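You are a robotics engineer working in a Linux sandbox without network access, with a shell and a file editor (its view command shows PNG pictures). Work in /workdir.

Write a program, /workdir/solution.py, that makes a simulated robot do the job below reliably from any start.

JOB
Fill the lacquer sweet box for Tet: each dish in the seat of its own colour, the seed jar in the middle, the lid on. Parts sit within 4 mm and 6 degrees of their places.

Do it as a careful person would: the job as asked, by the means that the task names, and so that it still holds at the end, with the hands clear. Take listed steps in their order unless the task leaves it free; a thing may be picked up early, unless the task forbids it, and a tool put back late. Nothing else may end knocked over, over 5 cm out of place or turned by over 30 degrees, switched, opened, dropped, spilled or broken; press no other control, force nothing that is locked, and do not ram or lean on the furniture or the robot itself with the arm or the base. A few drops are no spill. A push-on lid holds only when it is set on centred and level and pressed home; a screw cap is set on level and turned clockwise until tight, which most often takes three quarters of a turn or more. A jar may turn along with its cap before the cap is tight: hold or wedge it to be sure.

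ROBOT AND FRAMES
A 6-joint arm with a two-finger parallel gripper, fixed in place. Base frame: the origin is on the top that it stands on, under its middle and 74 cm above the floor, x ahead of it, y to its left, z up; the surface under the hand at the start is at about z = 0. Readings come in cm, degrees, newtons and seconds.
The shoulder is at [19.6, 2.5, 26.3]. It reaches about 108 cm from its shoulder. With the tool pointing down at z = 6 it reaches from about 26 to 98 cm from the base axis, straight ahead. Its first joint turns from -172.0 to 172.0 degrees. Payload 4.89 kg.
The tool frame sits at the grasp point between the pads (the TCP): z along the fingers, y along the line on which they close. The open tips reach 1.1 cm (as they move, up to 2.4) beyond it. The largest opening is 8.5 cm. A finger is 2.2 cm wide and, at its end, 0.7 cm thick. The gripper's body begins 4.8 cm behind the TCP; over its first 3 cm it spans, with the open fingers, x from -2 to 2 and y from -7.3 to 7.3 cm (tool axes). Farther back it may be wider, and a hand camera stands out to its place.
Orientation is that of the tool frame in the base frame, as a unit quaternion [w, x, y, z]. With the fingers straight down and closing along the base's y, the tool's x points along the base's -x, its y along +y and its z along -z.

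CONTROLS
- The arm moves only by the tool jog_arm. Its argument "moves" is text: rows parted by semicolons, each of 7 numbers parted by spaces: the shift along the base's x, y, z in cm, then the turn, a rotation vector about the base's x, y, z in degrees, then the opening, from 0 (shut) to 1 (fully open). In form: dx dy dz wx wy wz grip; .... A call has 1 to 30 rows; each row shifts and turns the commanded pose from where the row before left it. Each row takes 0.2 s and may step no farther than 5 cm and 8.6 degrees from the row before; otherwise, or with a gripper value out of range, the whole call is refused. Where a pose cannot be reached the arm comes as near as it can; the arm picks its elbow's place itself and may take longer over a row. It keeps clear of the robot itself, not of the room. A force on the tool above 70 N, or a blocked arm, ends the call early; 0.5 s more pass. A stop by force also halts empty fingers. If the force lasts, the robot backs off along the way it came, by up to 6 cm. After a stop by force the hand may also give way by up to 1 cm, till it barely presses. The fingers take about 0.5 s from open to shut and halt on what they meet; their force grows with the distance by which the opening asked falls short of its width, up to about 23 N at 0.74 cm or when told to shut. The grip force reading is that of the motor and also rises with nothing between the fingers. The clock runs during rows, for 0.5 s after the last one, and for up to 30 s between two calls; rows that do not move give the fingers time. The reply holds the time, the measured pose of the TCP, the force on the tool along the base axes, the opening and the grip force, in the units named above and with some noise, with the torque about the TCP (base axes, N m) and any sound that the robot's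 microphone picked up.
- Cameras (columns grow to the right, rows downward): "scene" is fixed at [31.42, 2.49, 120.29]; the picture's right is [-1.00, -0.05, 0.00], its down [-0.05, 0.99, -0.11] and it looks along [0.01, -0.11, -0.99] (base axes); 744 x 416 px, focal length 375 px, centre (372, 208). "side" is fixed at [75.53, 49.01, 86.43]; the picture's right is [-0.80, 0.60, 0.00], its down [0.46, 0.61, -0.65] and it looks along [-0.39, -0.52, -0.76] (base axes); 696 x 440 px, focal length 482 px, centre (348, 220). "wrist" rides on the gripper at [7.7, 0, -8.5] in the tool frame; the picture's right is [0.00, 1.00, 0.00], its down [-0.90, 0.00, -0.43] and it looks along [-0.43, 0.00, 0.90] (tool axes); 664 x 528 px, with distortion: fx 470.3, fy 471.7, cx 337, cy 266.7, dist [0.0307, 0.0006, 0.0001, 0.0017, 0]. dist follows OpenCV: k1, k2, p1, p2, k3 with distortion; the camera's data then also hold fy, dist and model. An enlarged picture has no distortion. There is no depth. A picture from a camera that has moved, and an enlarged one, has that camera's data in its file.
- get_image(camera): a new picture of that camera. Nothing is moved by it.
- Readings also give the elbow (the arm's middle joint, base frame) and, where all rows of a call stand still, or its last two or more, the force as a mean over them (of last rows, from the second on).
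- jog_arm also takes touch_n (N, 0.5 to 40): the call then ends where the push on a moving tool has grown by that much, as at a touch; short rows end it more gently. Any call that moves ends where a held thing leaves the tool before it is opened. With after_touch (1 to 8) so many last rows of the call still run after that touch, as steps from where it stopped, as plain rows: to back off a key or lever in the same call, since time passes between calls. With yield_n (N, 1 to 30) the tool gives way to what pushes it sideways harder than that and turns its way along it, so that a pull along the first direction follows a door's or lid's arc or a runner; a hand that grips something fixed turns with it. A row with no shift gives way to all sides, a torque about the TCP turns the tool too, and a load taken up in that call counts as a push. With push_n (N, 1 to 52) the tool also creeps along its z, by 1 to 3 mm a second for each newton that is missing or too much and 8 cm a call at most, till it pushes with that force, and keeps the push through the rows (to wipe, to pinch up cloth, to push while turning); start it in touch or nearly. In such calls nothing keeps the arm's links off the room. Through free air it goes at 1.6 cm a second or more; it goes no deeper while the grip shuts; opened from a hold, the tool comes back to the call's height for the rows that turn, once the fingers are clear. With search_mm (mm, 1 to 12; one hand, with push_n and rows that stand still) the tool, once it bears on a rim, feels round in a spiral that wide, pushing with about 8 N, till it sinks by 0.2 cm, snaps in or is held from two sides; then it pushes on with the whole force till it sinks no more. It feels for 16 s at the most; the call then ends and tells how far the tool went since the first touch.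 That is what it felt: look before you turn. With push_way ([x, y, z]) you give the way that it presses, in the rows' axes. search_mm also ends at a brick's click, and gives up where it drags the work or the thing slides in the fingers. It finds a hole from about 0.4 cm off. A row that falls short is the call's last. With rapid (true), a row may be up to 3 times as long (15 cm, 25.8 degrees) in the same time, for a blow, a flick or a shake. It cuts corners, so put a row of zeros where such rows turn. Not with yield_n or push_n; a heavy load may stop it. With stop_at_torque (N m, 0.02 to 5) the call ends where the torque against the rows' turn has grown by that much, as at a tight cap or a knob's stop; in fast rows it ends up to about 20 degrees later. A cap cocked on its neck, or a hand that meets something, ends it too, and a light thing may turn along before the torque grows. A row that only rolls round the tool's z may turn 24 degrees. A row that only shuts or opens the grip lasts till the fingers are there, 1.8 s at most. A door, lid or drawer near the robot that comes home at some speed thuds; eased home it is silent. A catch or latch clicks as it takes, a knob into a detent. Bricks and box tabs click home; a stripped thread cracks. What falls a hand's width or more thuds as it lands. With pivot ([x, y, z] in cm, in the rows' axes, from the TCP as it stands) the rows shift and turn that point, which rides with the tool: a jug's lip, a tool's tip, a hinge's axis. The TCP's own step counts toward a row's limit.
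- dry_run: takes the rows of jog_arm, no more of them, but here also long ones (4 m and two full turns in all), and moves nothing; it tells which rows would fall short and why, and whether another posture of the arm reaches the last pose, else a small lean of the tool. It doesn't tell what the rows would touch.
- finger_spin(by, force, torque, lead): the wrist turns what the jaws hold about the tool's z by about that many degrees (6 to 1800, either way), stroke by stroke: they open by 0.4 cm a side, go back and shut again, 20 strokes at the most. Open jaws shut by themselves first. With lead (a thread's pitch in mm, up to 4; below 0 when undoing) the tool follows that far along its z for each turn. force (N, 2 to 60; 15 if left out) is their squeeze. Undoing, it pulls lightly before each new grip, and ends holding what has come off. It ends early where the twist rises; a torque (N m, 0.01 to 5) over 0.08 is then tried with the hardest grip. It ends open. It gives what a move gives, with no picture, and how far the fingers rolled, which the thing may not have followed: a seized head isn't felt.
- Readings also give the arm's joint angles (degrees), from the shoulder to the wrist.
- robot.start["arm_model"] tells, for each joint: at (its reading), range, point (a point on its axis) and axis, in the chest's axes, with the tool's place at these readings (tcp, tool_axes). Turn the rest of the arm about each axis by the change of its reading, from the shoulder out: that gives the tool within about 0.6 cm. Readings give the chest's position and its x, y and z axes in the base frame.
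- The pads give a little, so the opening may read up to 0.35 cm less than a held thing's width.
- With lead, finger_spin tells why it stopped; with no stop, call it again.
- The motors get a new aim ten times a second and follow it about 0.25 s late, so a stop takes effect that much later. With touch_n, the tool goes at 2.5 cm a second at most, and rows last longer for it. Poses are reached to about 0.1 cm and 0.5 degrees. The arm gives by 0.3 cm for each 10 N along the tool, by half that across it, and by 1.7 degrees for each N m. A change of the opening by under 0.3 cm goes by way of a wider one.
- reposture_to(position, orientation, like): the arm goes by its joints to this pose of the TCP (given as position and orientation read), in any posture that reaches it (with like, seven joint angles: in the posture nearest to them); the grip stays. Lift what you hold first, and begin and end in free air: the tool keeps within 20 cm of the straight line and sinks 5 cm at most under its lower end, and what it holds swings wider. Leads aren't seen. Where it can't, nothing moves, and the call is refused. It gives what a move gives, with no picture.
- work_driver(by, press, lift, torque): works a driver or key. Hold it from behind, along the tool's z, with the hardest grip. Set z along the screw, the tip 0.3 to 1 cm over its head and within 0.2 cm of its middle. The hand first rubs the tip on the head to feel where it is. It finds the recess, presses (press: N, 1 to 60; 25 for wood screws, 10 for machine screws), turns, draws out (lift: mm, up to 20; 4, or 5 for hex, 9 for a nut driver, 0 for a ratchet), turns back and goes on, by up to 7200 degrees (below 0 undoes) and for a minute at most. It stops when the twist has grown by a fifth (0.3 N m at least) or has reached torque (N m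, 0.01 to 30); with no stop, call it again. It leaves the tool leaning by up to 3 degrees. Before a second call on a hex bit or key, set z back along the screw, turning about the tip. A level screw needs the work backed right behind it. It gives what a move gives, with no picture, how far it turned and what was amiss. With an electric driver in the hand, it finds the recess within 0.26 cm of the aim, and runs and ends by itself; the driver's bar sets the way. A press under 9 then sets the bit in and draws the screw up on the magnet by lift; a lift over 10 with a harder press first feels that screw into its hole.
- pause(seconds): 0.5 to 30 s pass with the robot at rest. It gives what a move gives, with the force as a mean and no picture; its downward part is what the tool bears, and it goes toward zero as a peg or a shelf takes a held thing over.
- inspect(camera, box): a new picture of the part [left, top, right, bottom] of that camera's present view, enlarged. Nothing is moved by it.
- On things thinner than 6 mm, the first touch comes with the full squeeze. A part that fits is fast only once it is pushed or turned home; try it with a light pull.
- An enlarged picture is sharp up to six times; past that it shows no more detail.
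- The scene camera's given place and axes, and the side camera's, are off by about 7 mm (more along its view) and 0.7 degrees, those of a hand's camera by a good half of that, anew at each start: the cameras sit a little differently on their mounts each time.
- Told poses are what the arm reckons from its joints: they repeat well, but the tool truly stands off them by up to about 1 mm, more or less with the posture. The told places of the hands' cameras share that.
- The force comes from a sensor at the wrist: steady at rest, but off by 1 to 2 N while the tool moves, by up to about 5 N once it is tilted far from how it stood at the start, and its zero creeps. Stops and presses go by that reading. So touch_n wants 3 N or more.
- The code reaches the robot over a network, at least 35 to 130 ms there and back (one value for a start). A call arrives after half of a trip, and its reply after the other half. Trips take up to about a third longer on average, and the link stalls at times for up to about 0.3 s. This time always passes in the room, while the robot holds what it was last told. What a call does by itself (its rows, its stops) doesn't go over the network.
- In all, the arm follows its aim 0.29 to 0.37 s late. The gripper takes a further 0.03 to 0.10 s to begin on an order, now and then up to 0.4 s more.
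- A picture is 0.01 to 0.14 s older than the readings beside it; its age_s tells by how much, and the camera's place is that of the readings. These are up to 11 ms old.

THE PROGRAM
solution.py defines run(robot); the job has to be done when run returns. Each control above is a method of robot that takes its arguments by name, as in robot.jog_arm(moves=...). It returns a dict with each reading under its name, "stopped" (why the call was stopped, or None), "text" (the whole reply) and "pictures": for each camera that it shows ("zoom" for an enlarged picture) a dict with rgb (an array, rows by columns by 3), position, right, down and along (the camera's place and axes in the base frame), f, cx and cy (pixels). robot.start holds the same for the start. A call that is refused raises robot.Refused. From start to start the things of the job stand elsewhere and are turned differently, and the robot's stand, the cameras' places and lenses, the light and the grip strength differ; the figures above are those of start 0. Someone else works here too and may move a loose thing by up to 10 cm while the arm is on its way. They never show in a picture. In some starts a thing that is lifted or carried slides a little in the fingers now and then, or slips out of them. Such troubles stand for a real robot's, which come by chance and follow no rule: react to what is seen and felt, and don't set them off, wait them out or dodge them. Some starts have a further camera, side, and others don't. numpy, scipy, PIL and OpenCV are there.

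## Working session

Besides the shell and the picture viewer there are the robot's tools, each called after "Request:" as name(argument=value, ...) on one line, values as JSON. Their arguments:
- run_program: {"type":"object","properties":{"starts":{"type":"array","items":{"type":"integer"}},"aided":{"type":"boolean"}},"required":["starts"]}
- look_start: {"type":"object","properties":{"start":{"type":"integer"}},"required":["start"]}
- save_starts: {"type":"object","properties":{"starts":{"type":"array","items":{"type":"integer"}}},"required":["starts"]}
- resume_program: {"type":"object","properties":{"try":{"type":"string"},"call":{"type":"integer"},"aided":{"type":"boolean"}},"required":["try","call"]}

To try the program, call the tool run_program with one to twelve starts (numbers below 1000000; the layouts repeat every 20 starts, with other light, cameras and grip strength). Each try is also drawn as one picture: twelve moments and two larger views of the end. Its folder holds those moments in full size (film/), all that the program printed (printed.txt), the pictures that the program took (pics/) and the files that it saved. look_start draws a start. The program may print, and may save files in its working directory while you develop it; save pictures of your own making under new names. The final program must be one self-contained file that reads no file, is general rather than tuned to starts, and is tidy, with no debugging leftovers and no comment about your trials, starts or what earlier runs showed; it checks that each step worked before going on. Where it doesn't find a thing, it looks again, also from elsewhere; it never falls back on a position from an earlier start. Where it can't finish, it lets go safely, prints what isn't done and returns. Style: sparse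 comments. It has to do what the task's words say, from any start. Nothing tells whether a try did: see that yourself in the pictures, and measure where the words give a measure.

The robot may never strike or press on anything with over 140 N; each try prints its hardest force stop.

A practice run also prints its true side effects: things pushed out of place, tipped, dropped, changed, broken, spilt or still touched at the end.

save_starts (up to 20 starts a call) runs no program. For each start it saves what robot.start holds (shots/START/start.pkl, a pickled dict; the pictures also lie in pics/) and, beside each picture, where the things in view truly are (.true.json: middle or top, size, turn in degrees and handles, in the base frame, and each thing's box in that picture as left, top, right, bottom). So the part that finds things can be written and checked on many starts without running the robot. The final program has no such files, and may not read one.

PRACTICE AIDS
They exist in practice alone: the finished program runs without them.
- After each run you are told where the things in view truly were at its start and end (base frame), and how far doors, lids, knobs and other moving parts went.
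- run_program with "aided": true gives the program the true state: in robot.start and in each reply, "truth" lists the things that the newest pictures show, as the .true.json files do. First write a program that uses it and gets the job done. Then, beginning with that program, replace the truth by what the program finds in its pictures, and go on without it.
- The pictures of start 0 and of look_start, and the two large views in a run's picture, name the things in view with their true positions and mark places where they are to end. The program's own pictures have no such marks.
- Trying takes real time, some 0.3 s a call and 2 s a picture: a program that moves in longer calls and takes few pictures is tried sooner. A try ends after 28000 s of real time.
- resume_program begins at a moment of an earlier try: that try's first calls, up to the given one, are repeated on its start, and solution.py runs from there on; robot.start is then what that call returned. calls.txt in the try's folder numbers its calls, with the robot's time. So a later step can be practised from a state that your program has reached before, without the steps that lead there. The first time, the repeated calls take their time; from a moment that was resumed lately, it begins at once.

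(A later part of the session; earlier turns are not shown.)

```bash
cd /workdir && cat src/c_arm.py src/d_table.py
```

```text
# ---------------------------------------------------------------- the arm

FULL_OPENING = 8.5
WRIST_LENGTH = 24.2
ROLL_LIMIT = 168


def tool_pose(place, yaw, lean=(0, 0, 0)):
    """A positive lean about y takes the wrist away from the camera's side."""
    return pose(place, turn(yaw * UP) @ turn(lean) @ FINGERS_DOWN)


def tool_angles(tool):
    axes = tool[:3, :3] @ FINGERS_DOWN
    yaw = yaw_of(axes)
    return yaw, turn_vector(turn(-yaw * UP) @ axes)


def wrist_of(tool):
    return tool[:3, 3] - WRIST_LENGTH * tool[:3, 2]


class Arm:
    """Moves the tool. Poses are in the frame in which the wrist camera's place is given."""

    def __init__(self, robot):
        self.robot, start = robot, robot.start
        model = start["arm_model"]
        self.axis = np.array(model["point"][0][:2])
        out = np.array(model["point"][-1][:2]) - self.axis
        self.sidestep = float(out @ heading(model["at"][0] + 90))
        self.offset = np.zeros(3)
        self.read(start)
        self.aim = self.pose.copy()
        self.grip = min(self.opening / FULL_OPENING, 1.0)

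    def read(self, reply):
        w, x, y, z = reply["orientation"]
        self.pose = pose(np.array(reply["position"]) + self.offset, Rotation.from_quat([x, y, z, w]).as_matrix())
        self.opening = reply["opening"]
        self.force = np.array(reply.get("mean force", reply["force"]))  #dbg
        self.stopped = reply["stopped"]

    def register(self, hand):
        """Take the hand's pose, as a picture gives it, for the start of the next move."""
        change = hand[:3, 3] - self.pose[:3, 3]
        if np.linalg.norm(change) < 0.6:
            self.offset += change
        self.aim, self.pose = hand.copy(), hand.copy()

    def polar(self, place):
        out = place[:2] - self.axis
        return np.linalg.norm(out), angle_of(out)

    def bearing(self, place):
        """Angle of the first joint when the wrist is over this place."""
        radius, angle = self.polar(place)
        return angle - np.degrees(np.arcsin(np.clip(self.sidestep / radius, -1, 1)))

    def roll(self, tool):
        return wrap(tool_angles(tool)[0] - self.bearing(wrist_of(tool)))

    def within(self, tool, nearest, farthest=np.inf):
        """The pose, shifted so that the wrist keeps within these distances from the first joint."""
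        radius, angle = self.polar(wrist_of(tool))
        return shifted(tool, lifted((np.clip(radius, nearest, farthest) - radius) * heading(angle), 0))

    def path(self, a, b):
        """Poses from a to b, round the base, turning the way that the last joint allows."""
        ends = []
        for end in (a, b):
            yaw, lean = tool_angles(end)
            ends.append([*self.polar(end[:3, 3]), end[2, 3], yaw, self.polar(wrist_of(end))[0], *lean])
        first, change = np.array(ends[0]), np.subtract(ends[1], ends[0])
        change[1] = wrap(change[1])
        twist = change[1] + self.roll(b) - self.roll(a)
        change[3] = twist + wrap(change[3] - twist)
        bulge = min(0.002 * abs(change[3]) * np.linalg.norm(first[5:] + change[5:] / 2), 8)

        def at(share):
            radius, angle, z, yaw, wrist, *lean = first + share * change
            tool = tool_pose(lifted(self.axis + radius * heading(angle), z), yaw, lean)
            return self.within(tool, min(wrist + bulge * np.sin(np.pi * share), 38))
        return at

    def waypoints(self, a, b, speed):
        at = self.path(a, b)
        rows = self.rows(a, [at(share) for share in np.arange(1, 25) / 24])
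        need = 24 * max(np.linalg.norm(rows[:, :3], axis=1).max() / 4.7,
                        np.linalg.norm(rows[:, 3:], axis=1).max() / 8.2) / speed
        if need < 0.4:
            return [b]
        ramp = min(2, int(need))
        pace = np.minimum(np.arange(1, int(need) + ramp + 3), ramp + 1).astype(float)
        pace = np.minimum(pace, pace[::-1])
        return [at(share) for share in np.cumsum(pace) / pace.sum()]

    @staticmethod
    def rows(start, poses):
        return np.array([np.r_[b[:3, 3] - a[:3, 3], turn_vector(b[:3, :3] @ a[:3, :3].T)]
                         for a, b in zip([start, *poses], poses)])

    def text(self, poses):
        return ";".join(" ".join(f"{v:.4f}" for v in (*row, self.grip)) for row in self.rows(self.aim, poses))

    def jog(self, poses, **options):
        """Run through the poses; False if the arm was stopped or fell short."""
        for part in np.array_split(np.array(poses), -(-len(poses) // 30)):
            self.read(self.robot.jog_arm(moves=self.text(part), **options))
            miss = pose_step(inverse(part[-1]) @ self.pose)
            if self.stopped or np.linalg.norm(miss[:3]) > 0.7 or np.linalg.norm(miss[3:]) > 3:
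                self.aim = self.pose.copy()
                return False
            self.aim = part[-1]
        return True

    def go(self, *targets, speed=1.0, opening=None, **options):
        if opening is not None:
            self.grip = min(opening / FULL_OPENING, 1.0)
        poses = [p for a, b in zip([self.aim, *targets], targets) for p in self.waypoints(a, b, speed)]
        return self.jog(poses + ([] if options else [poses[-1]]), **options)

    def set_opening(self, opening):
        self.grip = min(opening / FULL_OPENING, 1.0)
        self.jog([self.aim] * 3)

    def samples(self, targets):
        poses = []
        for a, b in zip(targets, targets[1:]):
            count = 1 if apart(a, b) < 8 and abs(self.roll(a) - self.roll(b)) < 30 else 6
            poses += map(self.path(a, b), np.arange(1, count + 1) / count)
        return poses

    def reaches(self, *targets):
        if any(abs(self.roll(target)) > ROLL_LIMIT for target in targets):
            return False
        try:
            reply = self.robot.dry_run(moves=self.text(self.samples([self.aim, *targets])))
        except self.robot.Refused:
            return False
        return "every row is in reach" in reply["text"]

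    def gaze(self, point, place, yaw):
        """A pose near place from which the wrist camera has the point in view, clear of the fingers."""
        sight = turn((0, -19, 0)) @ UP
        bearing = self.bearing(place)
        tool = tool_pose(place, bearing + np.clip(wrap(yaw - bearing), -140, 140))
        for _ in range(6):
            tool = self.within(tool, 33, 75)
            wanted = unit(point - (tool @ CAMERA_ON_TOOL)[:3, 3])
            tool[:3, :3] = turn(np.degrees(np.cross(tool[:3, :3] @ sight, wanted))) @ tool[:3, :3]
        return self.within(tool, 33, 75)


# ---------------------------------------------------------------- what stands where

NEEDED = {DISH: len(PAINTS), JAR: 1, LID: 1}


class Setback(Exception):
    """A step did not work; the robot recovers and looks again."""


def require(condition, why):
    if not condition:
        raise Setback(why)


@dataclass(eq=False)
class Thing:
    shape: Shape
    pose: np.ndarray
    home: np.ndarray = None     # where it last stood level on the table
    seat: np.ndarray = None     # its pose in the box, once it sits there
    paint: int = None
    pattern: Pattern = None
    tint: np.ndarray = field(default_factory=lambda: np.zeros(len(PAINTS)))
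    tried: list = field(default_factory=list)
    setbacks: int = 0

    def __str__(self):
        return self.shape.name if self.paint is None else f"{list(PAINTS)[self.paint]} {self.shape.name}"


def settle(views, shape, guess, bodies=(), tilt=4):
    """Fit a part that rests somewhere; it counts as level unless the pictures show otherwise."""
    yaw = 3 * bool(shape.period)
    free = fit(views, shape, guess, (0.4, 0.4, 0.4 + tilt / 20, tilt, tilt, yaw), bodies)
    level = max((fit(views, shape, levelled(start), (0.3, 0.3, 0.4, 0, 0, yaw), bodies)
                 for start in (free.pose, guess)), key=lambda found: found.support)
    return free if tilt_of(free.pose) > 2.5 and free.support > level.support + 0.08 else level


class Table:
    """Finds the box and the parts and keeps track of them."""

    def __init__(self, robot, arm):
        self.robot, self.arm = robot, arm
        self.fixed = [name for name in robot.start["pictures"] if name != "wrist"]
        self.mount, self.box, self.seats = np.eye(4), None, None
        self.things, self.visited, self.surveys, self.newest = [], [], 0, None

    def view_of(self, picture, camera):
        if camera != "wrist":
            return View(picture, name=camera)
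        return View(picture, self.mount, self.arm.opening)

    def look(self, camera="wrist"):
        view = self.view_of(self.robot.get_image(camera=camera)["pictures"][camera], camera)
        if camera == "wrist":
            self.arm.register(view.hand)
        return view

    def enlarge(self, view, shape, matrix):
        point = apply(matrix, shape.top / 2 * UP)
        if view.pixel_size(point) < 0.075:
            return view
        middle, half = view.project(point), (shape.radius + 3) / view.pixel_size(point)
        box = np.clip(np.r_[middle - half, middle + half], 0, 2 * view.rgb.shape[1::-1]).round().astype(int)
        try:
            return self.view_of(self.robot.inspect(camera=view.name, box=box.tolist())["pictures"]["zoom"], view.name)
        except self.robot.Refused:
            return view

    def all(self, shape):
        return [thing for thing in self.things if thing.shape is shape]

    def seated(self, shape):
        return [thing for thing in self.all(shape) if thing.seat is not None]

    def bodies(self, without=None):
        return [placed(planes, thing.pose) for thing in self.things if thing is not without
                for planes in thing.shape.body]

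    def covered(self):
        return any(apart(lid.pose, self.box) < 16 for lid in self.all(LID))

    def outside(self, point):
        """How far a point lies outside the area in which parts have stood, which is free of furniture."""
        corners = np.vstack([self.arm.axis, self.box[:2, 3] + circle(20), *self.visited])
        return -cv2.pointPolygonTest(cv2.convexHull(corners.astype(np.float32)), point[:2].tolist(), True)

    def cruise(self, a, b, load=None):
        """A height that clears what stands near the way from a to b."""
        way = [self.arm.path(a, b)(share) for share in np.linspace(0, 1, 12)]
        reach = 15 + (load.shape.radius if load else 5)
        tops = [thing.pose[2, 3] + thing.shape.top for thing in self.things
                if thing is not load and min(apart(thing.pose, p) for p in way) < reach]
        return max([FLOOR + DISH_HEIGHT, *tops]) + 1.3

    def travel(self, target, opening=FULL_OPENING):
        start = self.arm.aim
        z = max(self.cruise(start, target) + 4, min(start[2, 3], target[2, 3]))
        if start[2, 3] < z - 0.5:
            self.arm.go(at_height(start, z))
        self.arm.go(at_height(start, z), at_height(target, z), target, opening=opening)
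        require(not self.arm.stopped, "the arm was stopped on its way")

    def look_at(self, point, way, back, z):
        """Look at a point along a heading, from that far back."""
        self.travel(self.arm.gaze(point, lifted(point[:2] - back * heading(way), z), way))
        return self.look()

    # the box

    def spot_box(self, view, centre, half, bodies=()):
        found = [fit([self.enlarge(view, BOX, guess)], BOX, guess, (0.6, 0.6, 1.0, 1, 1, 2), bodies)
                 for _, guess in search(view, BOX, centre, half, 0, 0.25, 3)]
        return max((f for f in found if f.support > BOX.support and f.seen > 0.2),
                   key=lambda f: f.support * f.seen, default=None)

    def find_box(self):
        arm = self.arm
        bearing, z = arm.bearing(arm.pose[:3, 3]), max(arm.pose[2, 3], 25)
        for swing in (None, -25, 25, -50, 50):
            if swing:
                way = bearing + swing * np.copysign(1, bearing)
                self.travel(tool_pose(lifted(arm.axis + 40 * heading(way + 18), z), way))
            for camera in [*self.fixed, "wrist"]:
                found = self.spot_box(self.look(camera), arm.axis + (30, 0), 75)
                if found and self.measure_box(at_height(levelled(found.pose), 0)):
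                    return
        raise Setback("the box was not found")

    def measure_box(self, box):
        """Look at the box from all round, which also shows how the camera sits on the hand."""
        arm = self.arm
        above = lifted(box[:2, 3], max(arm.pose[2, 3], 22))
        self.travel(arm.within(tool_pose(above, arm.bearing(above) + np.clip(arm.roll(arm.pose), -140, 140)), 33))
        for _ in range(3):
            views, poses = [], []
            for roll, back, z in ((0, 0, 22), (-130, -9, 20), (-90, 7, 15), (90, 7, 15), (130, -9, 20)):
                view = self.look_at(box[:3, 3] + 2 * UP, arm.bearing(box[:3, 3]) + roll, back, z)
                found = self.spot_box(view, box[:2, 3], 13)
                if found:
                    box = turned_like(found.pose, box, BOX.period)
                    views.append(view)
                    poses.append(box)
                elif not views:
                    return False
            box, mount, error = calibrate(views, poses)
            print("calibrated", len(views), pose_step(box), pose_step(mount), round(error, 2))  #dbg
            if len(views) > 3 and error < 1.0:
                for view in views:
                    view.camera = view.given @ mount
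                self.mount, self.box, self.seats = mount, box, seat_colours(views, box)
                return True
        return False

    def follow_box(self, view):
        """Measure the box anew; what sits in it goes with it."""
        spread = (0.25, 0.25, 0, 0, 0, 0.6)
        found = fit([view], BOX, self.box, spread, self.bodies())
        print("      box %.2f %.2f" % (found.support, found.seen), pose_step(inverse(self.box) @ found.pose)[[0, 1, 5]])  #dbg
        if found.support < BOX.support:
            found = self.spot_box(view, self.box[:2, 3], 13)
            require(found, "the box is not where it was")
            guess = at_height(levelled(turned_like(found.pose, self.box, BOX.period)), self.box[2, 3])
            found = fit([view], BOX, guess, spread)
        self.box = found.pose
        for thing in self.things:
            if thing.seat is not None:
                thing.pose = self.box @ thing.seat

    def measure(self, view, thing, guess, tilt=4):
        """The thing's pose near a guess, or None if it is not there."""
        in_box = apart(guess, self.box) < 15
        if thing.pattern and in_box:
            found = thing.pattern.follow(view, guess, (0.3, 0.3, 0.4, tilt, tilt, 2))
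            least, sweets = Pattern.LEAST, pose((DISH_HEIGHT - 0.5) * UP)
            if tilt_of(found.pose) < 5:
                found.pose = levelled(found.pose @ sweets) @ inverse(sweets)
        else:
            found, least = settle([view], thing.shape, guess, self.bodies(thing), tilt), thing.shape.support
        print("      measure", thing, "%.2f %.2f" % (found.support, found.seen), pose_step(inverse(guess) @ found.pose))  #dbg
        if apart(found.pose, self.box) < 9:
            found.pose = at_height(found.pose, max(found.pose[2, 3], self.box[2, 3] + FLOOR))
        return found if found.support > least else None

    def sits(self, view, thing, seat, tolerance):
        goal = self.box @ seat
        found = self.measure(view, thing, goal)
        thing.seat, thing.pose = None, found.pose if found else goal
        miss = np.abs(pose_step(inverse(goal) @ thing.pose))
        if found and (miss < tolerance * np.array([1, 1, 1.2, 12, 12, 12])).all():
            thing.seat, thing.pose = seat, goal
        return thing.seat is not None

    def review_box(self, tool=None):
        """Check the box and what should be in it; what seems amiss gets a second look."""
        doubted = [(thing, thing.seat) for thing in self.things if thing.seat is not None]
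        for roll in (0, 90, -90):
            if roll or tool is None:
                view = self.look_at(self.box[:3, 3] + 3 * UP, self.arm.bearing(self.box[:3, 3]) + roll, 0, 19)
            else:
                self.travel(tool)
                view = self.look()
            self.follow_box(view)
            doubted = [(thing, seat) for thing, seat in doubted if not self.sits(view, thing, seat, 0.5)]
            if not doubted:
                return
        raise Setback("not in its seat: " + ", ".join(str(thing) for thing, _ in doubted))

    # the parts

    def detect(self, view, shape, centre, half):
        """Parts of this shape that stand on the table near a place, each with the view that shows it best."""
        results = []
        lids = [lid.pose for lid in self.all(LID) if shape is not LID]
        for score, guess in search(view, shape, centre, half, BOARD / 2, 0.5, 9):
            if (any(apart(guess, other) < 12 for other in [self.box, *lids])
                    or any(apart(guess, found.pose) < 4.5 and score < best - 0.12 for best, found, _ in results)
                    or (shape is DISH and not holds_sweets(view, guess))):
                continue
            close = self.enlarge(view, shape, guess)
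            found = settle([close], shape, guess)
            if found.support > shape.support and found.seen > 0.55:
                results.append((score, found, close))
        kept = []
        for _, found, close in sorted(results, key=lambda r: -r[0] / 2 - r[1].support):
            if all(apart(found.pose, other) > 4.5 for other, _ in kept):
                kept.append((found.pose, close))
        return kept

    def observe(self, view, shape, centre, half):
        """Bring the things near a place up to date, and return those that were seen."""
        seen = []
        for matrix, close in self.detect(view, shape, centre, half):
            near = [thing for thing in self.all(shape)
                    if thing.seat is None and thing not in seen and apart(matrix, thing.pose) < 4.5]
            thing = min(near, key=lambda other: apart(matrix, other.pose), default=Thing(shape, matrix))
            seen.append(thing)
            if not near:
                self.things.append(thing)
            if view.name == "wrist":
                self.note(thing, matrix)
                if shape is DISH:
                    thing.tint = thing.tint + likeness(wall_colours(close, matrix, self.bodies(thing)))
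        return seen

    def hunt(self, view, thing):
        """Look for a thing that may lie tilted, or on top of others."""
        shape, results = thing.shape, []
        guesses = [guess for base in (BOARD / 2, 2.4, 4.4)
                   for _, guess in search(view, shape, thing.pose[:2, 3], 12, base, 0.36, 5)]
        for guess in [thing.pose, *guesses]:
            found = settle([view], shape, guess, tilt=12)
            least = shape.support
            if thing.pattern:
                found, least = thing.pattern.follow(view, found.pose, (0.3, 0.3, 0.4, 3, 3, 2)), Pattern.LEAST
            if found.support > least and found.seen > 0.55:
                results.append(found)
        best = max(results, key=lambda found: found.support, default=None)
        best = best and self.measure(view, thing, best.pose)
        if best:
            self.note(thing, best.pose)
        return bool(best)

    def note(self, thing, matrix):
        thing.pose = matrix
        if apart(matrix, self.box) > BOX.radius + thing.shape.radius / 2 and tilt_of(matrix) < 2:
            thing.home = matrix
        self.visited.append(matrix[:2, 3])

    def survey(self):
        """Look all round the box, each time from other places."""
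        out, z, offset = ((5, 34, 0), (15, 27, 30), (10, 38, 15))[self.surveys % 3]
        centre, front = self.box[:2, 3], self.arm.bearing(self.box[:3, 3])
        self.surveys += 1
        for index, roll in enumerate(np.arange(150, -180, -60) - offset):
            way = heading(front + roll)
            view = self.look_at(lifted(centre + (out + 24) * way, 3), front + roll, 24, z)
            for shape in (LID, JAR, DISH):
                if shape is DISH or not self.all(shape):
                    self.observe(view, shape, centre + (out + 32) * way, 30)
            for camera in self.fixed if self.surveys > 1 and index in (1, 4) else ():
                view = self.look(camera)
                for shape in (LID, JAR, DISH):
                    if len(self.all(shape)) < NEEDED[shape]:
                        self.observe(view, shape, centre, 65)

    def revisit(self, thing):
        """Look closely at a thing, which may have been moved. Returns the view, or None if it is gone."""
        point = thing.pose[:3, 3] + 3 * UP
        in_box = apart(thing.pose, self.box) < 12
        way = self.arm.bearing(point) if in_box else angle_of(point - self.box[:3, 3])
        for swing, back, z in ((0, 9, 15.5), (30, 12, 19), (-30, 14, 22)):
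            known = list(self.things)
            view = self.look_at(point, way + swing, 0 if in_box else back, z + thing.shape.top)
            seen = self.observe(view, thing.shape, point[:2], 16)
            if thing in seen:
                return view
            fresh = [other for other in seen if other not in known]
            if fresh and not in_box:
                heir = min(fresh, key=lambda other: apart(other.pose, thing.pose))
                self.things.remove(heir)
                self.note(thing, heir.pose)
                thing.tint = thing.tint / 2 + heir.tint
                return view
            if thing.tried and self.hunt(view, thing):
                return view
        self.things.remove(thing)
        return None

    def take_stock(self, shape):
        """Look round again if parts are missing, or for the stale one if there are too many."""
        while len(self.all(shape)) < NEEDED[shape] and self.surveys < 4:
            self.survey()
            print("survey", [(t.shape.name, t.pose[:3, 3].round(1).tolist()) for t in self.things])  #dbg
        loose = [thing for thing in self.all(shape) if thing.seat is None]
        if loose and loose[-1] is not self.newest:
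            self.newest = loose[-1]
            for thing in sorted(loose[:-1], key=lambda other: apart(other.pose, loose[-1].pose))[:3] + loose[-1:]:
                if len(self.all(shape)) > NEEDED[shape]:
                    self.revisit(thing)

    def assign_paints(self):
        loose = [dish for dish in self.all(DISH) if dish.seat is None]
        free = sorted(set(range(len(PAINTS))) - {dish.paint for dish in self.seated(DISH)})
        for dish in loose:
            dish.paint = None
        scores = np.array([(dish.tint - dish.tint.max())[free] for dish in loose]).reshape(len(loose), len(free))
        for row, column in zip(*linear_sum_assignment(scores, maximize=True)):
            loose[row].paint = free[column]
        return [dish for dish in loose if dish.paint is not None]

    def is_bare(self, spot, radius):
        """Whether the table runs on without an edge from the box to all round the spot."""
        way = angle_of(spot - self.box[:2, 3])
        view = self.look_at(lifted(spot, 0), way, 5, 22)
        ticks = np.arange(-radius - 1, radius + 1.1, 0.4)
        points = apply(upright(*spot, 0, way), grid(ticks, ticks, 0))
        inside = np.linalg.norm(points[1:, 1:, :2] - spot, axis=-1) < radius + 1
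        steps = contrast(view, points)[inside]
        print("      bare", spot, np.percentile(steps, [50, 90, 98, 100]))  #dbg
        return view.sees(points[1:, 1:][inside]).all() and np.percentile(steps, 98) < 1.1
```

```bash
cd /workdir && cat src/e_job.py; cat dev.py
```

```text
# ---------------------------------------------------------------- the job

LEANS = (0, 10, -10, 18, -18, 25, 32, 39, 46)
NUDGES = ((0, 0), (0, 0), (0, 0.15), (0, -0.15), (0.13, 0), (-0.13, 0), (0.1, 0.3), (0.1, -0.3))
MOST_SETBACKS, MOST_STEPS = 6, 36


@dataclass
class Move:
    cost: float
    start: np.ndarray
    goal: np.ndarray
    grip: np.ndarray    # the tool's pose in the part's frame
    opening: float
    key: tuple


def grip_on(shape, side, lean):
    """The pads take the part across its x axis, centred on it, and the tool leans about that axis."""
    depth = min(shape.depth, shape.depth + 0.2 - 1.1 * np.sin(np.radians(abs(lean))))
    middle = tool_pose((0, 0, shape.top - depth / 2), side, (0, lean, 0))
    return middle @ pose((depth / 2 / np.cos(np.radians(lean)) - tip_reach(shape.width)) * UP)


def hand_points(opening):
    pad, tip = opening / 2, tip_reach(opening)
    finger = [(pad, tip), (pad + 0.75, tip), (pad, tip - 1.5), (pad + 0.9, tip - 1.5), (pad + 2, tip - 3), (7.3, -4.8)]
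    points = [(x, side * y, z) for x in (-1.1, 0, 1.1) for side in (1, -1) for y, z in finger]
    return np.array(points + [(x, y, z) for x in (-5.4, 9.7) for y in (-1.7, 1.7) for z in (-8, -11.8)])


def variants(matrix, shape):
    """The poses in which the part looks the same."""
    return [matrix @ upright(0, 0, 0, yaw) for yaw in range(0, 360, shape.period or 30)]


class Job:
    def __init__(self, robot):
        self.arm = Arm(robot)
        self.table = Table(robot, self.arm)
        self.load = self.held = None    # the thing in the hand, and its pose in the tool's frame
        self.blocked = []

    # planning

    def strain(self, tool, opening, bodies):
        """How awkward a pose of the hand is; infinite if it is out of the question."""
        wrist = wrist_of(tool)
        radius, roll = self.arm.polar(wrist)[0], abs(self.arm.roll(tool))
        if not 26.5 < radius < 94 or roll > ROLL_LIMIT:
            return np.inf
        points = apply(tool, hand_points(opening))
        room = min((points @ planes[:, :3].T - planes[:, 3]).max(1).min() for planes in bodies)
        outside = self.table.outside(wrist)
        if room < 0.05 or outside > 2.5:
            return np.inf
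        excess = [29.5 - radius, radius - 87, roll - 130, 0.6 - room, outside + 4,
                  self.table.outside(apply(tool, (9.7, 0, -9.5)))]
        return float(np.maximum(excess, 0) @ (4, 2, 0.2, 30, 4, 0.5) + 0.02 * roll)

    def moves(self, thing, start, goal):
        """Ways to take the thing from start to goal with one grip, the easiest first."""
        shape, moves = thing.shape, []
        bodies = self.table.bodies(thing) + [placed(BOX.body[0], self.table.box)]
        for side, lean, margin in itertools.product((90, -90) if shape is DISH else (90,), LEANS, (1.3, 0.7)):
            grip, opening = grip_on(shape, side, lean), shape.width + margin
            (first, a), (second, b) = (
                min(((self.strain(end @ grip, width, bodies), end) for end in variants(place, shape)),
                    key=lambda pair: pair[0])
                for place, width in ((start, opening), (goal, shape.width + 0.8)))
            cost = first + second + 0.5 * abs(lean) + 20 * (1.3 - margin) + 15 * thing.tried.count((side, lean))
            if cost < np.inf:
                moves.append(Move(cost, a, b, grip, opening, (side, lean)))
        return sorted(moves, key=lambda move: move.cost)

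    def reachable(self, moves):
        checked = set()
        for move in moves:
            if move.key not in checked and len(checked) < 10:
                checked.add(move.key)
                ends = [at_height(end, z) @ move.grip for end in (move.start, move.goal)
                        for z in (7, end[2, 3] - 0.5, 7)]
                if self.arm.reaches(*ends):
                    return move
        return None

    def detour(self, thing, goal):
        """A move to a bare spot on the table from which another grip takes the thing to its goal."""
        table, radius = self.table, thing.shape.radius
        front = self.arm.polar(table.box[:3, 3])[1]
        spots = [table.box[:2, 3] + (BOX.radius + radius + gap) * heading(front + swing)
                 for gap in (2.5, 7) for swing in sorted(range(-80, 81, 10), key=abs)]
        looked = []
        for spot in spots:
            crowded = any(np.linalg.norm(other.pose[:2, 3] - spot) < other.shape.radius + radius + 1.5
                          for other in table.things if other is not thing)
            if crowded or len(looked) > 5 or any(np.linalg.norm(spot - other) < 5 for other in looked):
                continue
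            routes = [(self.moves(thing, thing.pose, stop), self.moves(thing, stop, goal))
                      for stop in (upright(*spot, 0, yaw) for yaw in range(0, thing.shape.period or 1, 30))]
            routes = sorted((r for r in routes if all(r)), key=lambda r: r[0][0].cost + r[1][0].cost)
            if routes:
                looked.append(spot)
            if routes and table.is_bare(spot, radius):
                for first, second in routes[:3]:
                    move = self.reachable(second) and self.reachable(first)
                    if move:
                        return move
        return None

    # handling

    def check_hold(self):
        if abs(self.arm.opening - self.load.shape.width) > 0.5:
            thing, self.load = self.load, None
            thing.pose = at_height(levelled(self.arm.pose @ self.held), BOARD / 2)
            raise Setback(f"the {thing} slipped from the fingers")

    def carry(self, *places, **options):
        """Move the load through these poses of its own; False if the arm was stopped."""
        done = self.arm.go(*(place @ inverse(self.held) for place in places), **options)
        self.check_hold()
        self.load.pose = self.arm.pose @ self.held
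        return done

    def carry_over(self, goal):
        start = self.arm.pose @ self.held
        z = self.table.cruise(self.arm.pose, goal @ inverse(self.held), self.load)
        z += self.load.shape.radius * np.sin(np.radians(tilt_of(start)))
        require(self.carry(at_height(start, z), speed=0.35) and self.carry(at_height(goal, z), speed=0.7),
                f"the {self.load} could not be carried to its place")

    def check_load(self):
        """Look at how the load sits in the fingers; it may have slid."""
        view, thing = self.table.look(), self.load
        shape, guess = thing.shape, view.hand @ self.held
        if thing.pattern:
            found, least, pads = Fit(guess), Pattern.LEAST, pose((shape.top - shape.depth / 2) * UP)
            for drop, swing in itertools.product((0, 0.7), (0, 10, -10)):
                if found.support < 0.8:
                    start = guess @ pads @ step_pose(np.array([0, 0, -drop, swing, 0, 0])) @ inverse(pads)
                    found = max(found, thing.pattern.follow(view, start, (0.1, 0.4, 0.5, 5, 0.5, 0.5)),
                                key=lambda other: other.support)
        else:
            spread = (0.15, 0.4, 0.6, 4, 1, 3) if shape is LID else (0.15, 0.4, 0.6, 0, 0, 0)
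            found, least = fit([view], shape, guess, spread), 0.75 * shape.support
        print("      held %.2f" % found.support, pose_step(inverse(guess) @ found.pose), self.arm.opening)  #dbg
        require(found.support > least, f"the {thing} is not seen in the fingers")
        thing.pose, self.held = found.pose, inverse(view.hand) @ found.pose
        return view

    def approach(self, thing, move, earlier):
        """Bring the open hand over the thing and return where the thing stands."""
        arm, table = self.arm, self.table
        tool = move.start @ move.grip
        hover = at_height(move.start, max(table.cruise(tool, tool, thing), move.start[2, 3] + 4)) @ move.grip
        table.travel(arm.within(shifted(hover, 6 * lifted(unit((table.box - hover)[:2, 3]), 0)), 29), move.opening)
        if not arm.go(hover, touch_n=6):
            thing.tried.append(move.key)
            arm.go(shifted(arm.aim, 4 * lifted(unit((table.box - hover)[:2, 3]), 0)), speed=0.3)
            raise Setback(f"the way to the {thing} is blocked")
        view = table.look()
        found = table.measure(view, thing, move.start)
        require(found and apart(found.pose, move.start) < 1.2, f"the {thing} is not where it was")
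        if apart(found.pose, table.box) > 15:
            both = settle([earlier, view], thing.shape, found.pose, table.bodies(thing))
            if both.support > found.support - 0.12 and apart(both.pose, found.pose) < 0.25:
                found = both
        print("      near", self.versus(thing, found.pose))  #dbg
        table.note(thing, found.pose)

    def pick(self, thing, move):
        arm, shape = self.arm, thing.shape
        tool = thing.pose @ move.grip
        thing.tried.append(move.key)
        arm.go(shifted(tool, (shape.depth + 1) * UP), speed=0.4)
        require(arm.go(tool, touch_n=5, speed=0.08), f"the fingers met something at the {thing}")
        arm.set_opening(0)
        if abs(arm.opening - shape.width) > 0.4:
            arm.set_opening(move.opening)
            raise Setback(f"the fingers did not close on the {thing}")
        view = self.table.look()
        aside = apply(inverse(view.hand) @ thing.pose, (shape.top - shape.depth / 2) * UP)[1]
        thing.pose = shifted(thing.pose, -aside * view.hand[:3, 1])
        if shape is DISH and (not thing.pattern or apart(thing.pose, self.table.box) > 15):
            found = fit([view], DISH, thing.pose, (0.12, 0.12, 0, 0, 0, 0.5))
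            print("      closed %.2f" % found.support, pose_step(inverse(thing.pose) @ found.pose), aside)  #dbg
            thing.pose = thing.pose @ step_pose(0.6 * pose_step(inverse(thing.pose) @ found.pose))
            thing.pattern = Pattern(view, thing.pose)
        self.load, self.held = thing, inverse(view.hand) @ thing.pose

    def lower(self, goal):
        """Let the load down until it bears; returns how far above the goal it stopped."""
        self.carry(shifted(goal, -0.5 * UP), touch_n=4, speed=0.04)
        print("      down", pose_step(inverse(goal) @ self.load.pose), self.arm.force)  #dbg
        return self.load.pose[2, 3] - goal[2, 3]

    def release(self):
        thing, self.load = self.load, None
        self.arm.set_opening(thing.shape.width + 0.8)
        self.arm.go(shifted(self.arm.aim, 5 * UP), speed=0.3)

    def set_down(self, goal):
        self.carry_over(goal)
        self.carry(shifted(goal, 1.8 * UP), touch_n=5)
        if not self.arm.stopped:
            self.lower(shifted(goal, -BOARD * UP))
        self.release()

    def insert(self, seat):
        thing, table = self.load, self.table

        def aim(nudge):
            view = self.check_load()
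            if thing.shape is not LID:
                table.follow_box(view)
            return table.box @ seat @ pose((*nudge, 0))

        self.carry_over(table.box @ seat)
        over = self.load.pose[2, 3]
        for nudge in NUDGES:
            if self.load.pose[2, 3] > WALL_TOP + 1:
                goal = aim(nudge)
                self.carry(at_height(goal, over))
                if not self.carry(at_height(goal, WALL_TOP + 0.5), touch_n=4, speed=0.08):
                    self.carry(at_height(self.load.pose, over), speed=0.3)
                    continue
            goal = aim(nudge)
            self.carry(at_height(goal, WALL_TOP + 0.5))
            if self.lower(goal) < 0.4:
                break
            self.carry(at_height(self.load.pose, WALL_TOP + 0.5), speed=0.2)
        else:
            raise Setback(f"the {thing} does not go into its place")
        if thing.shape is LID:
            self.carry(shifted(self.load.pose, -0.5 * UP), touch_n=8, speed=0.02)
            print("      press", pose_step(inverse(goal) @ self.load.pose), self.arm.force)  #dbg
        self.release()
        if thing.shape is LID:
            self.arm.go(shifted(self.arm.aim, 6 * UP))
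        require(table.sits(table.look(), thing, seat, 0.35), f"the {thing} does not sit properly")

    # the order of work

    def seat_of(self, thing):
        return dish_seat(self.table.seats[thing.paint]) if thing.shape is DISH else pose(FLOOR * UP)

    def stage(self):
        return next((shape for shape, count in NEEDED.items() if len(self.table.seated(shape)) < count), None)

    def choose(self, shape):
        """The next thing to put in: of the dishes, the one whose seat is nearest to the robot."""
        table = self.table
        things = table.assign_paints() if shape is DISH else table.all(shape)
        return min((thing for thing in things if thing.setbacks < MOST_SETBACKS and thing not in self.blocked),
                   key=lambda thing: self.arm.polar((table.box @ self.seat_of(thing))[:3, 3])[0], default=None)

    def put_in(self, thing):
        table, shape = self.table, thing.shape
        if shape is JAR:
            table.review_box()
        view = table.revisit(thing)
        print("==", thing, thing.tint.round(1), self.versus(thing, thing.pose))  #dbg
        if view is None or thing is not self.choose(shape):
            return
        goal = table.box @ self.seat_of(thing)
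        if apart(thing.pose, goal) < 1 and table.sits(view, thing, turned_like(
                self.seat_of(thing), inverse(table.box) @ thing.pose, shape.period), 0.35):
            return
        direct = self.reachable(self.moves(thing, thing.pose, goal))
        move = direct or self.detour(thing, goal)
        if not move:
            self.blocked.append(thing)
            return
        print("   move", bool(direct), move.key, "cost %.0f" % move.cost, move.opening)  #dbg
        seat = inverse(table.box) @ move.goal
        if shape is LID and not table.covered():
            table.review_box(at_height(move.goal, 9) @ move.grip)
        self.approach(thing, move, view)
        self.pick(thing, move)
        if direct:
            self.insert(seat)
        else:
            self.set_down(move.goal)
            thing.tried = [None]
        self.blocked.clear()

    def let_go(self):
        """Put the load back where it stood, or else down where it is, and raise the hand."""
        try:
            if self.load and self.load.home is not None:
                self.set_down(turned_like(self.load.home, self.load.pose, self.load.shape.period))
        except Setback as why:
            print(why)
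        if self.load:
            self.arm.go(shifted(self.arm.aim, -(self.arm.pose @ self.held)[2, 3] * UP), touch_n=4, speed=0.06)
            self.release()
        if self.arm.aim[2, 3] < 10.5:
            self.arm.go(at_height(self.arm.aim, 10.5), speed=0.4)

    def work(self):
        table, troubled = self.table, False
        table.find_box()
        for _ in range(MOST_STEPS):
            shape, thing = self.stage(), None
            if shape is None:
                return
            try:
                if troubled and not table.covered():
                    troubled = False
                    table.review_box()
                table.take_stock(shape)
                thing = self.choose(shape)
                if thing is None:
                    return
                self.put_in(thing)
            except Setback as why:
                print(why)
                if thing:
                    thing.setbacks += 1
                troubled = True
                self.let_go()

    def finish(self):
        table = self.table
        self.let_go()
        if table.box is not None:
            above = lifted(table.box[:2, 3], 24)
            table.travel(self.arm.within(tool_pose(above, self.arm.bearing(above)), 33))

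    def undone(self):
        seated = {dish.paint for dish in self.table.seated(DISH)}
        return ([f"{name} dish" for paint, name in enumerate(PAINTS) if paint not in seated]
                + [shape.name for shape in (JAR, LID) if not self.table.seated(shape)])

    def versus(self, thing, matrix):  #dbg
        truth = [t for t in getattr(self.arm.robot, "truth", {}).values() if thing.shape.name in t["name"]]  #dbg
        if not truth: return "", np.zeros(4)  #dbg
        t = min(truth, key=lambda t: np.hypot(*(t["centre"][:2] - matrix[:2, 3])))  #dbg
        return t["name"][:4], np.r_[apply(matrix, thing.shape.top / 2 * UP) - t["centre"], wrap(yaw_of(matrix) + 90 - t["yaw"], thing.shape.period or 1e-9)]  #dbg


def run(robot):
    job = Job(robot)
    for part in (job.work, job.finish):
        try:
            part()
        except (Setback, robot.Refused) as why:
            print(why)
    undone = job.undone()
    print("Not in place: " + ", ".join(undone) if undone else "The box is filled and closed.")
import pickle, json, glob, time, sys
exec(''.join(open(f).read() for f in sorted(glob.glob('/workdir/src/[a-c]_*.py'))))
np.set_printoptions(precision=2,suppress=True,linewidth=200)
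def truth_pose(t):
    c=t['centre'];z=c[2]-t['size'][2]/2
    return upright(c[0],c[1],z,t['yaw']-90)
def shape_of(n): return DISH if 'dish' in n else BOX if 'sweet box' in n else JAR if 'jar' in n else LID if 'lid' in n else None
def draw(im,view,shape,m,col=(255,255,0)):
    for a,b,f in zip(apply(m,shape.middle-shape.half*.6),apply(m,shape.middle+shape.half*.6),shape.face@m[:3,:3].T):
        if (view.eye-a)@f>0: cv2.line(im,*[tuple(np.round(view.project(q)*16).astype(int).tolist()) for q in (a,b)],col,1,cv2.LINE_AA,4)
def bgr(view): return np.ascontiguousarray(np.clip(view.rgb,0,255).astype(np.uint8)[:,:,::-1])
def start(s):
    d=pickle.load(open(f'/workdir/shots/{s}/start.pkl','rb'));T={}
    for f in glob.glob(f'/workdir/shots/{s}/pics/*.true.json'):
        for t in json.load(open(f))['things']: T[t['name']]=t
    return d,T
def loadlog(path):
    log=pickle.load(open(glob.glob(f'/workdir/runs/{path}/log.pkl')[0],'rb'));out=[];op=8.5;T={}
    for i,(n,kw,r) in enumerate(log):
        op=r.get('opening',op);T={**T,**{t['name']:t for t in r.get('truth',[])}}
        for cam,p in r.get('pictures',{}).items(): out.append(dict(i=i,cam=cam,pic=p,opening=op,truth=T,fresh=[t['name'] for t in r.get('truth',[])]))
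    return log,out
def tile(ims,cols,path='/workdir/pics/t.png',sc=1):
    ims=[cv2.resize(im,None,fx=sc,fy=sc,interpolation=cv2.INTER_AREA) if sc!=1 else im for im in ims]
    h=max(i.shape[0] for i in ims);w=max(i.shape[1] for i in ims)
    ims=[np.pad(i,((0,h-i.shape[0]),(0,w-i.shape[1]),(0,0))) for i in ims]
    while len(ims)%cols: ims.append(ims[0]*0)
    cv2.imwrite(path,np.vstack([np.hstack(ims[i:i+cols]) for i in range(0,len(ims),cols)]))
def label(im,t): cv2.putText(im,str(t),(4,16),0,.55,(0,255,255),1,cv2.LINE_AA);return im
def mount_of(path):
    import re
    l=[x for x in open(f'/workdir/runs/{path}/trace.txt') if 'calibrated' in x][-1]
    a,b=[np.array(x.split(),float) for x in re.findall(r'\[(.*?)\]',l)];return step_pose(a),step_pose(b)
def replay(path):
    log,P=loadlog(path);box,mount=mount_of(path)
    return log,{p['i']:(View(p['pic'],mount,p['opening']) if p['cam'] in('wrist','zoom') else View(p['pic']),p['truth']) for p in P},box
```

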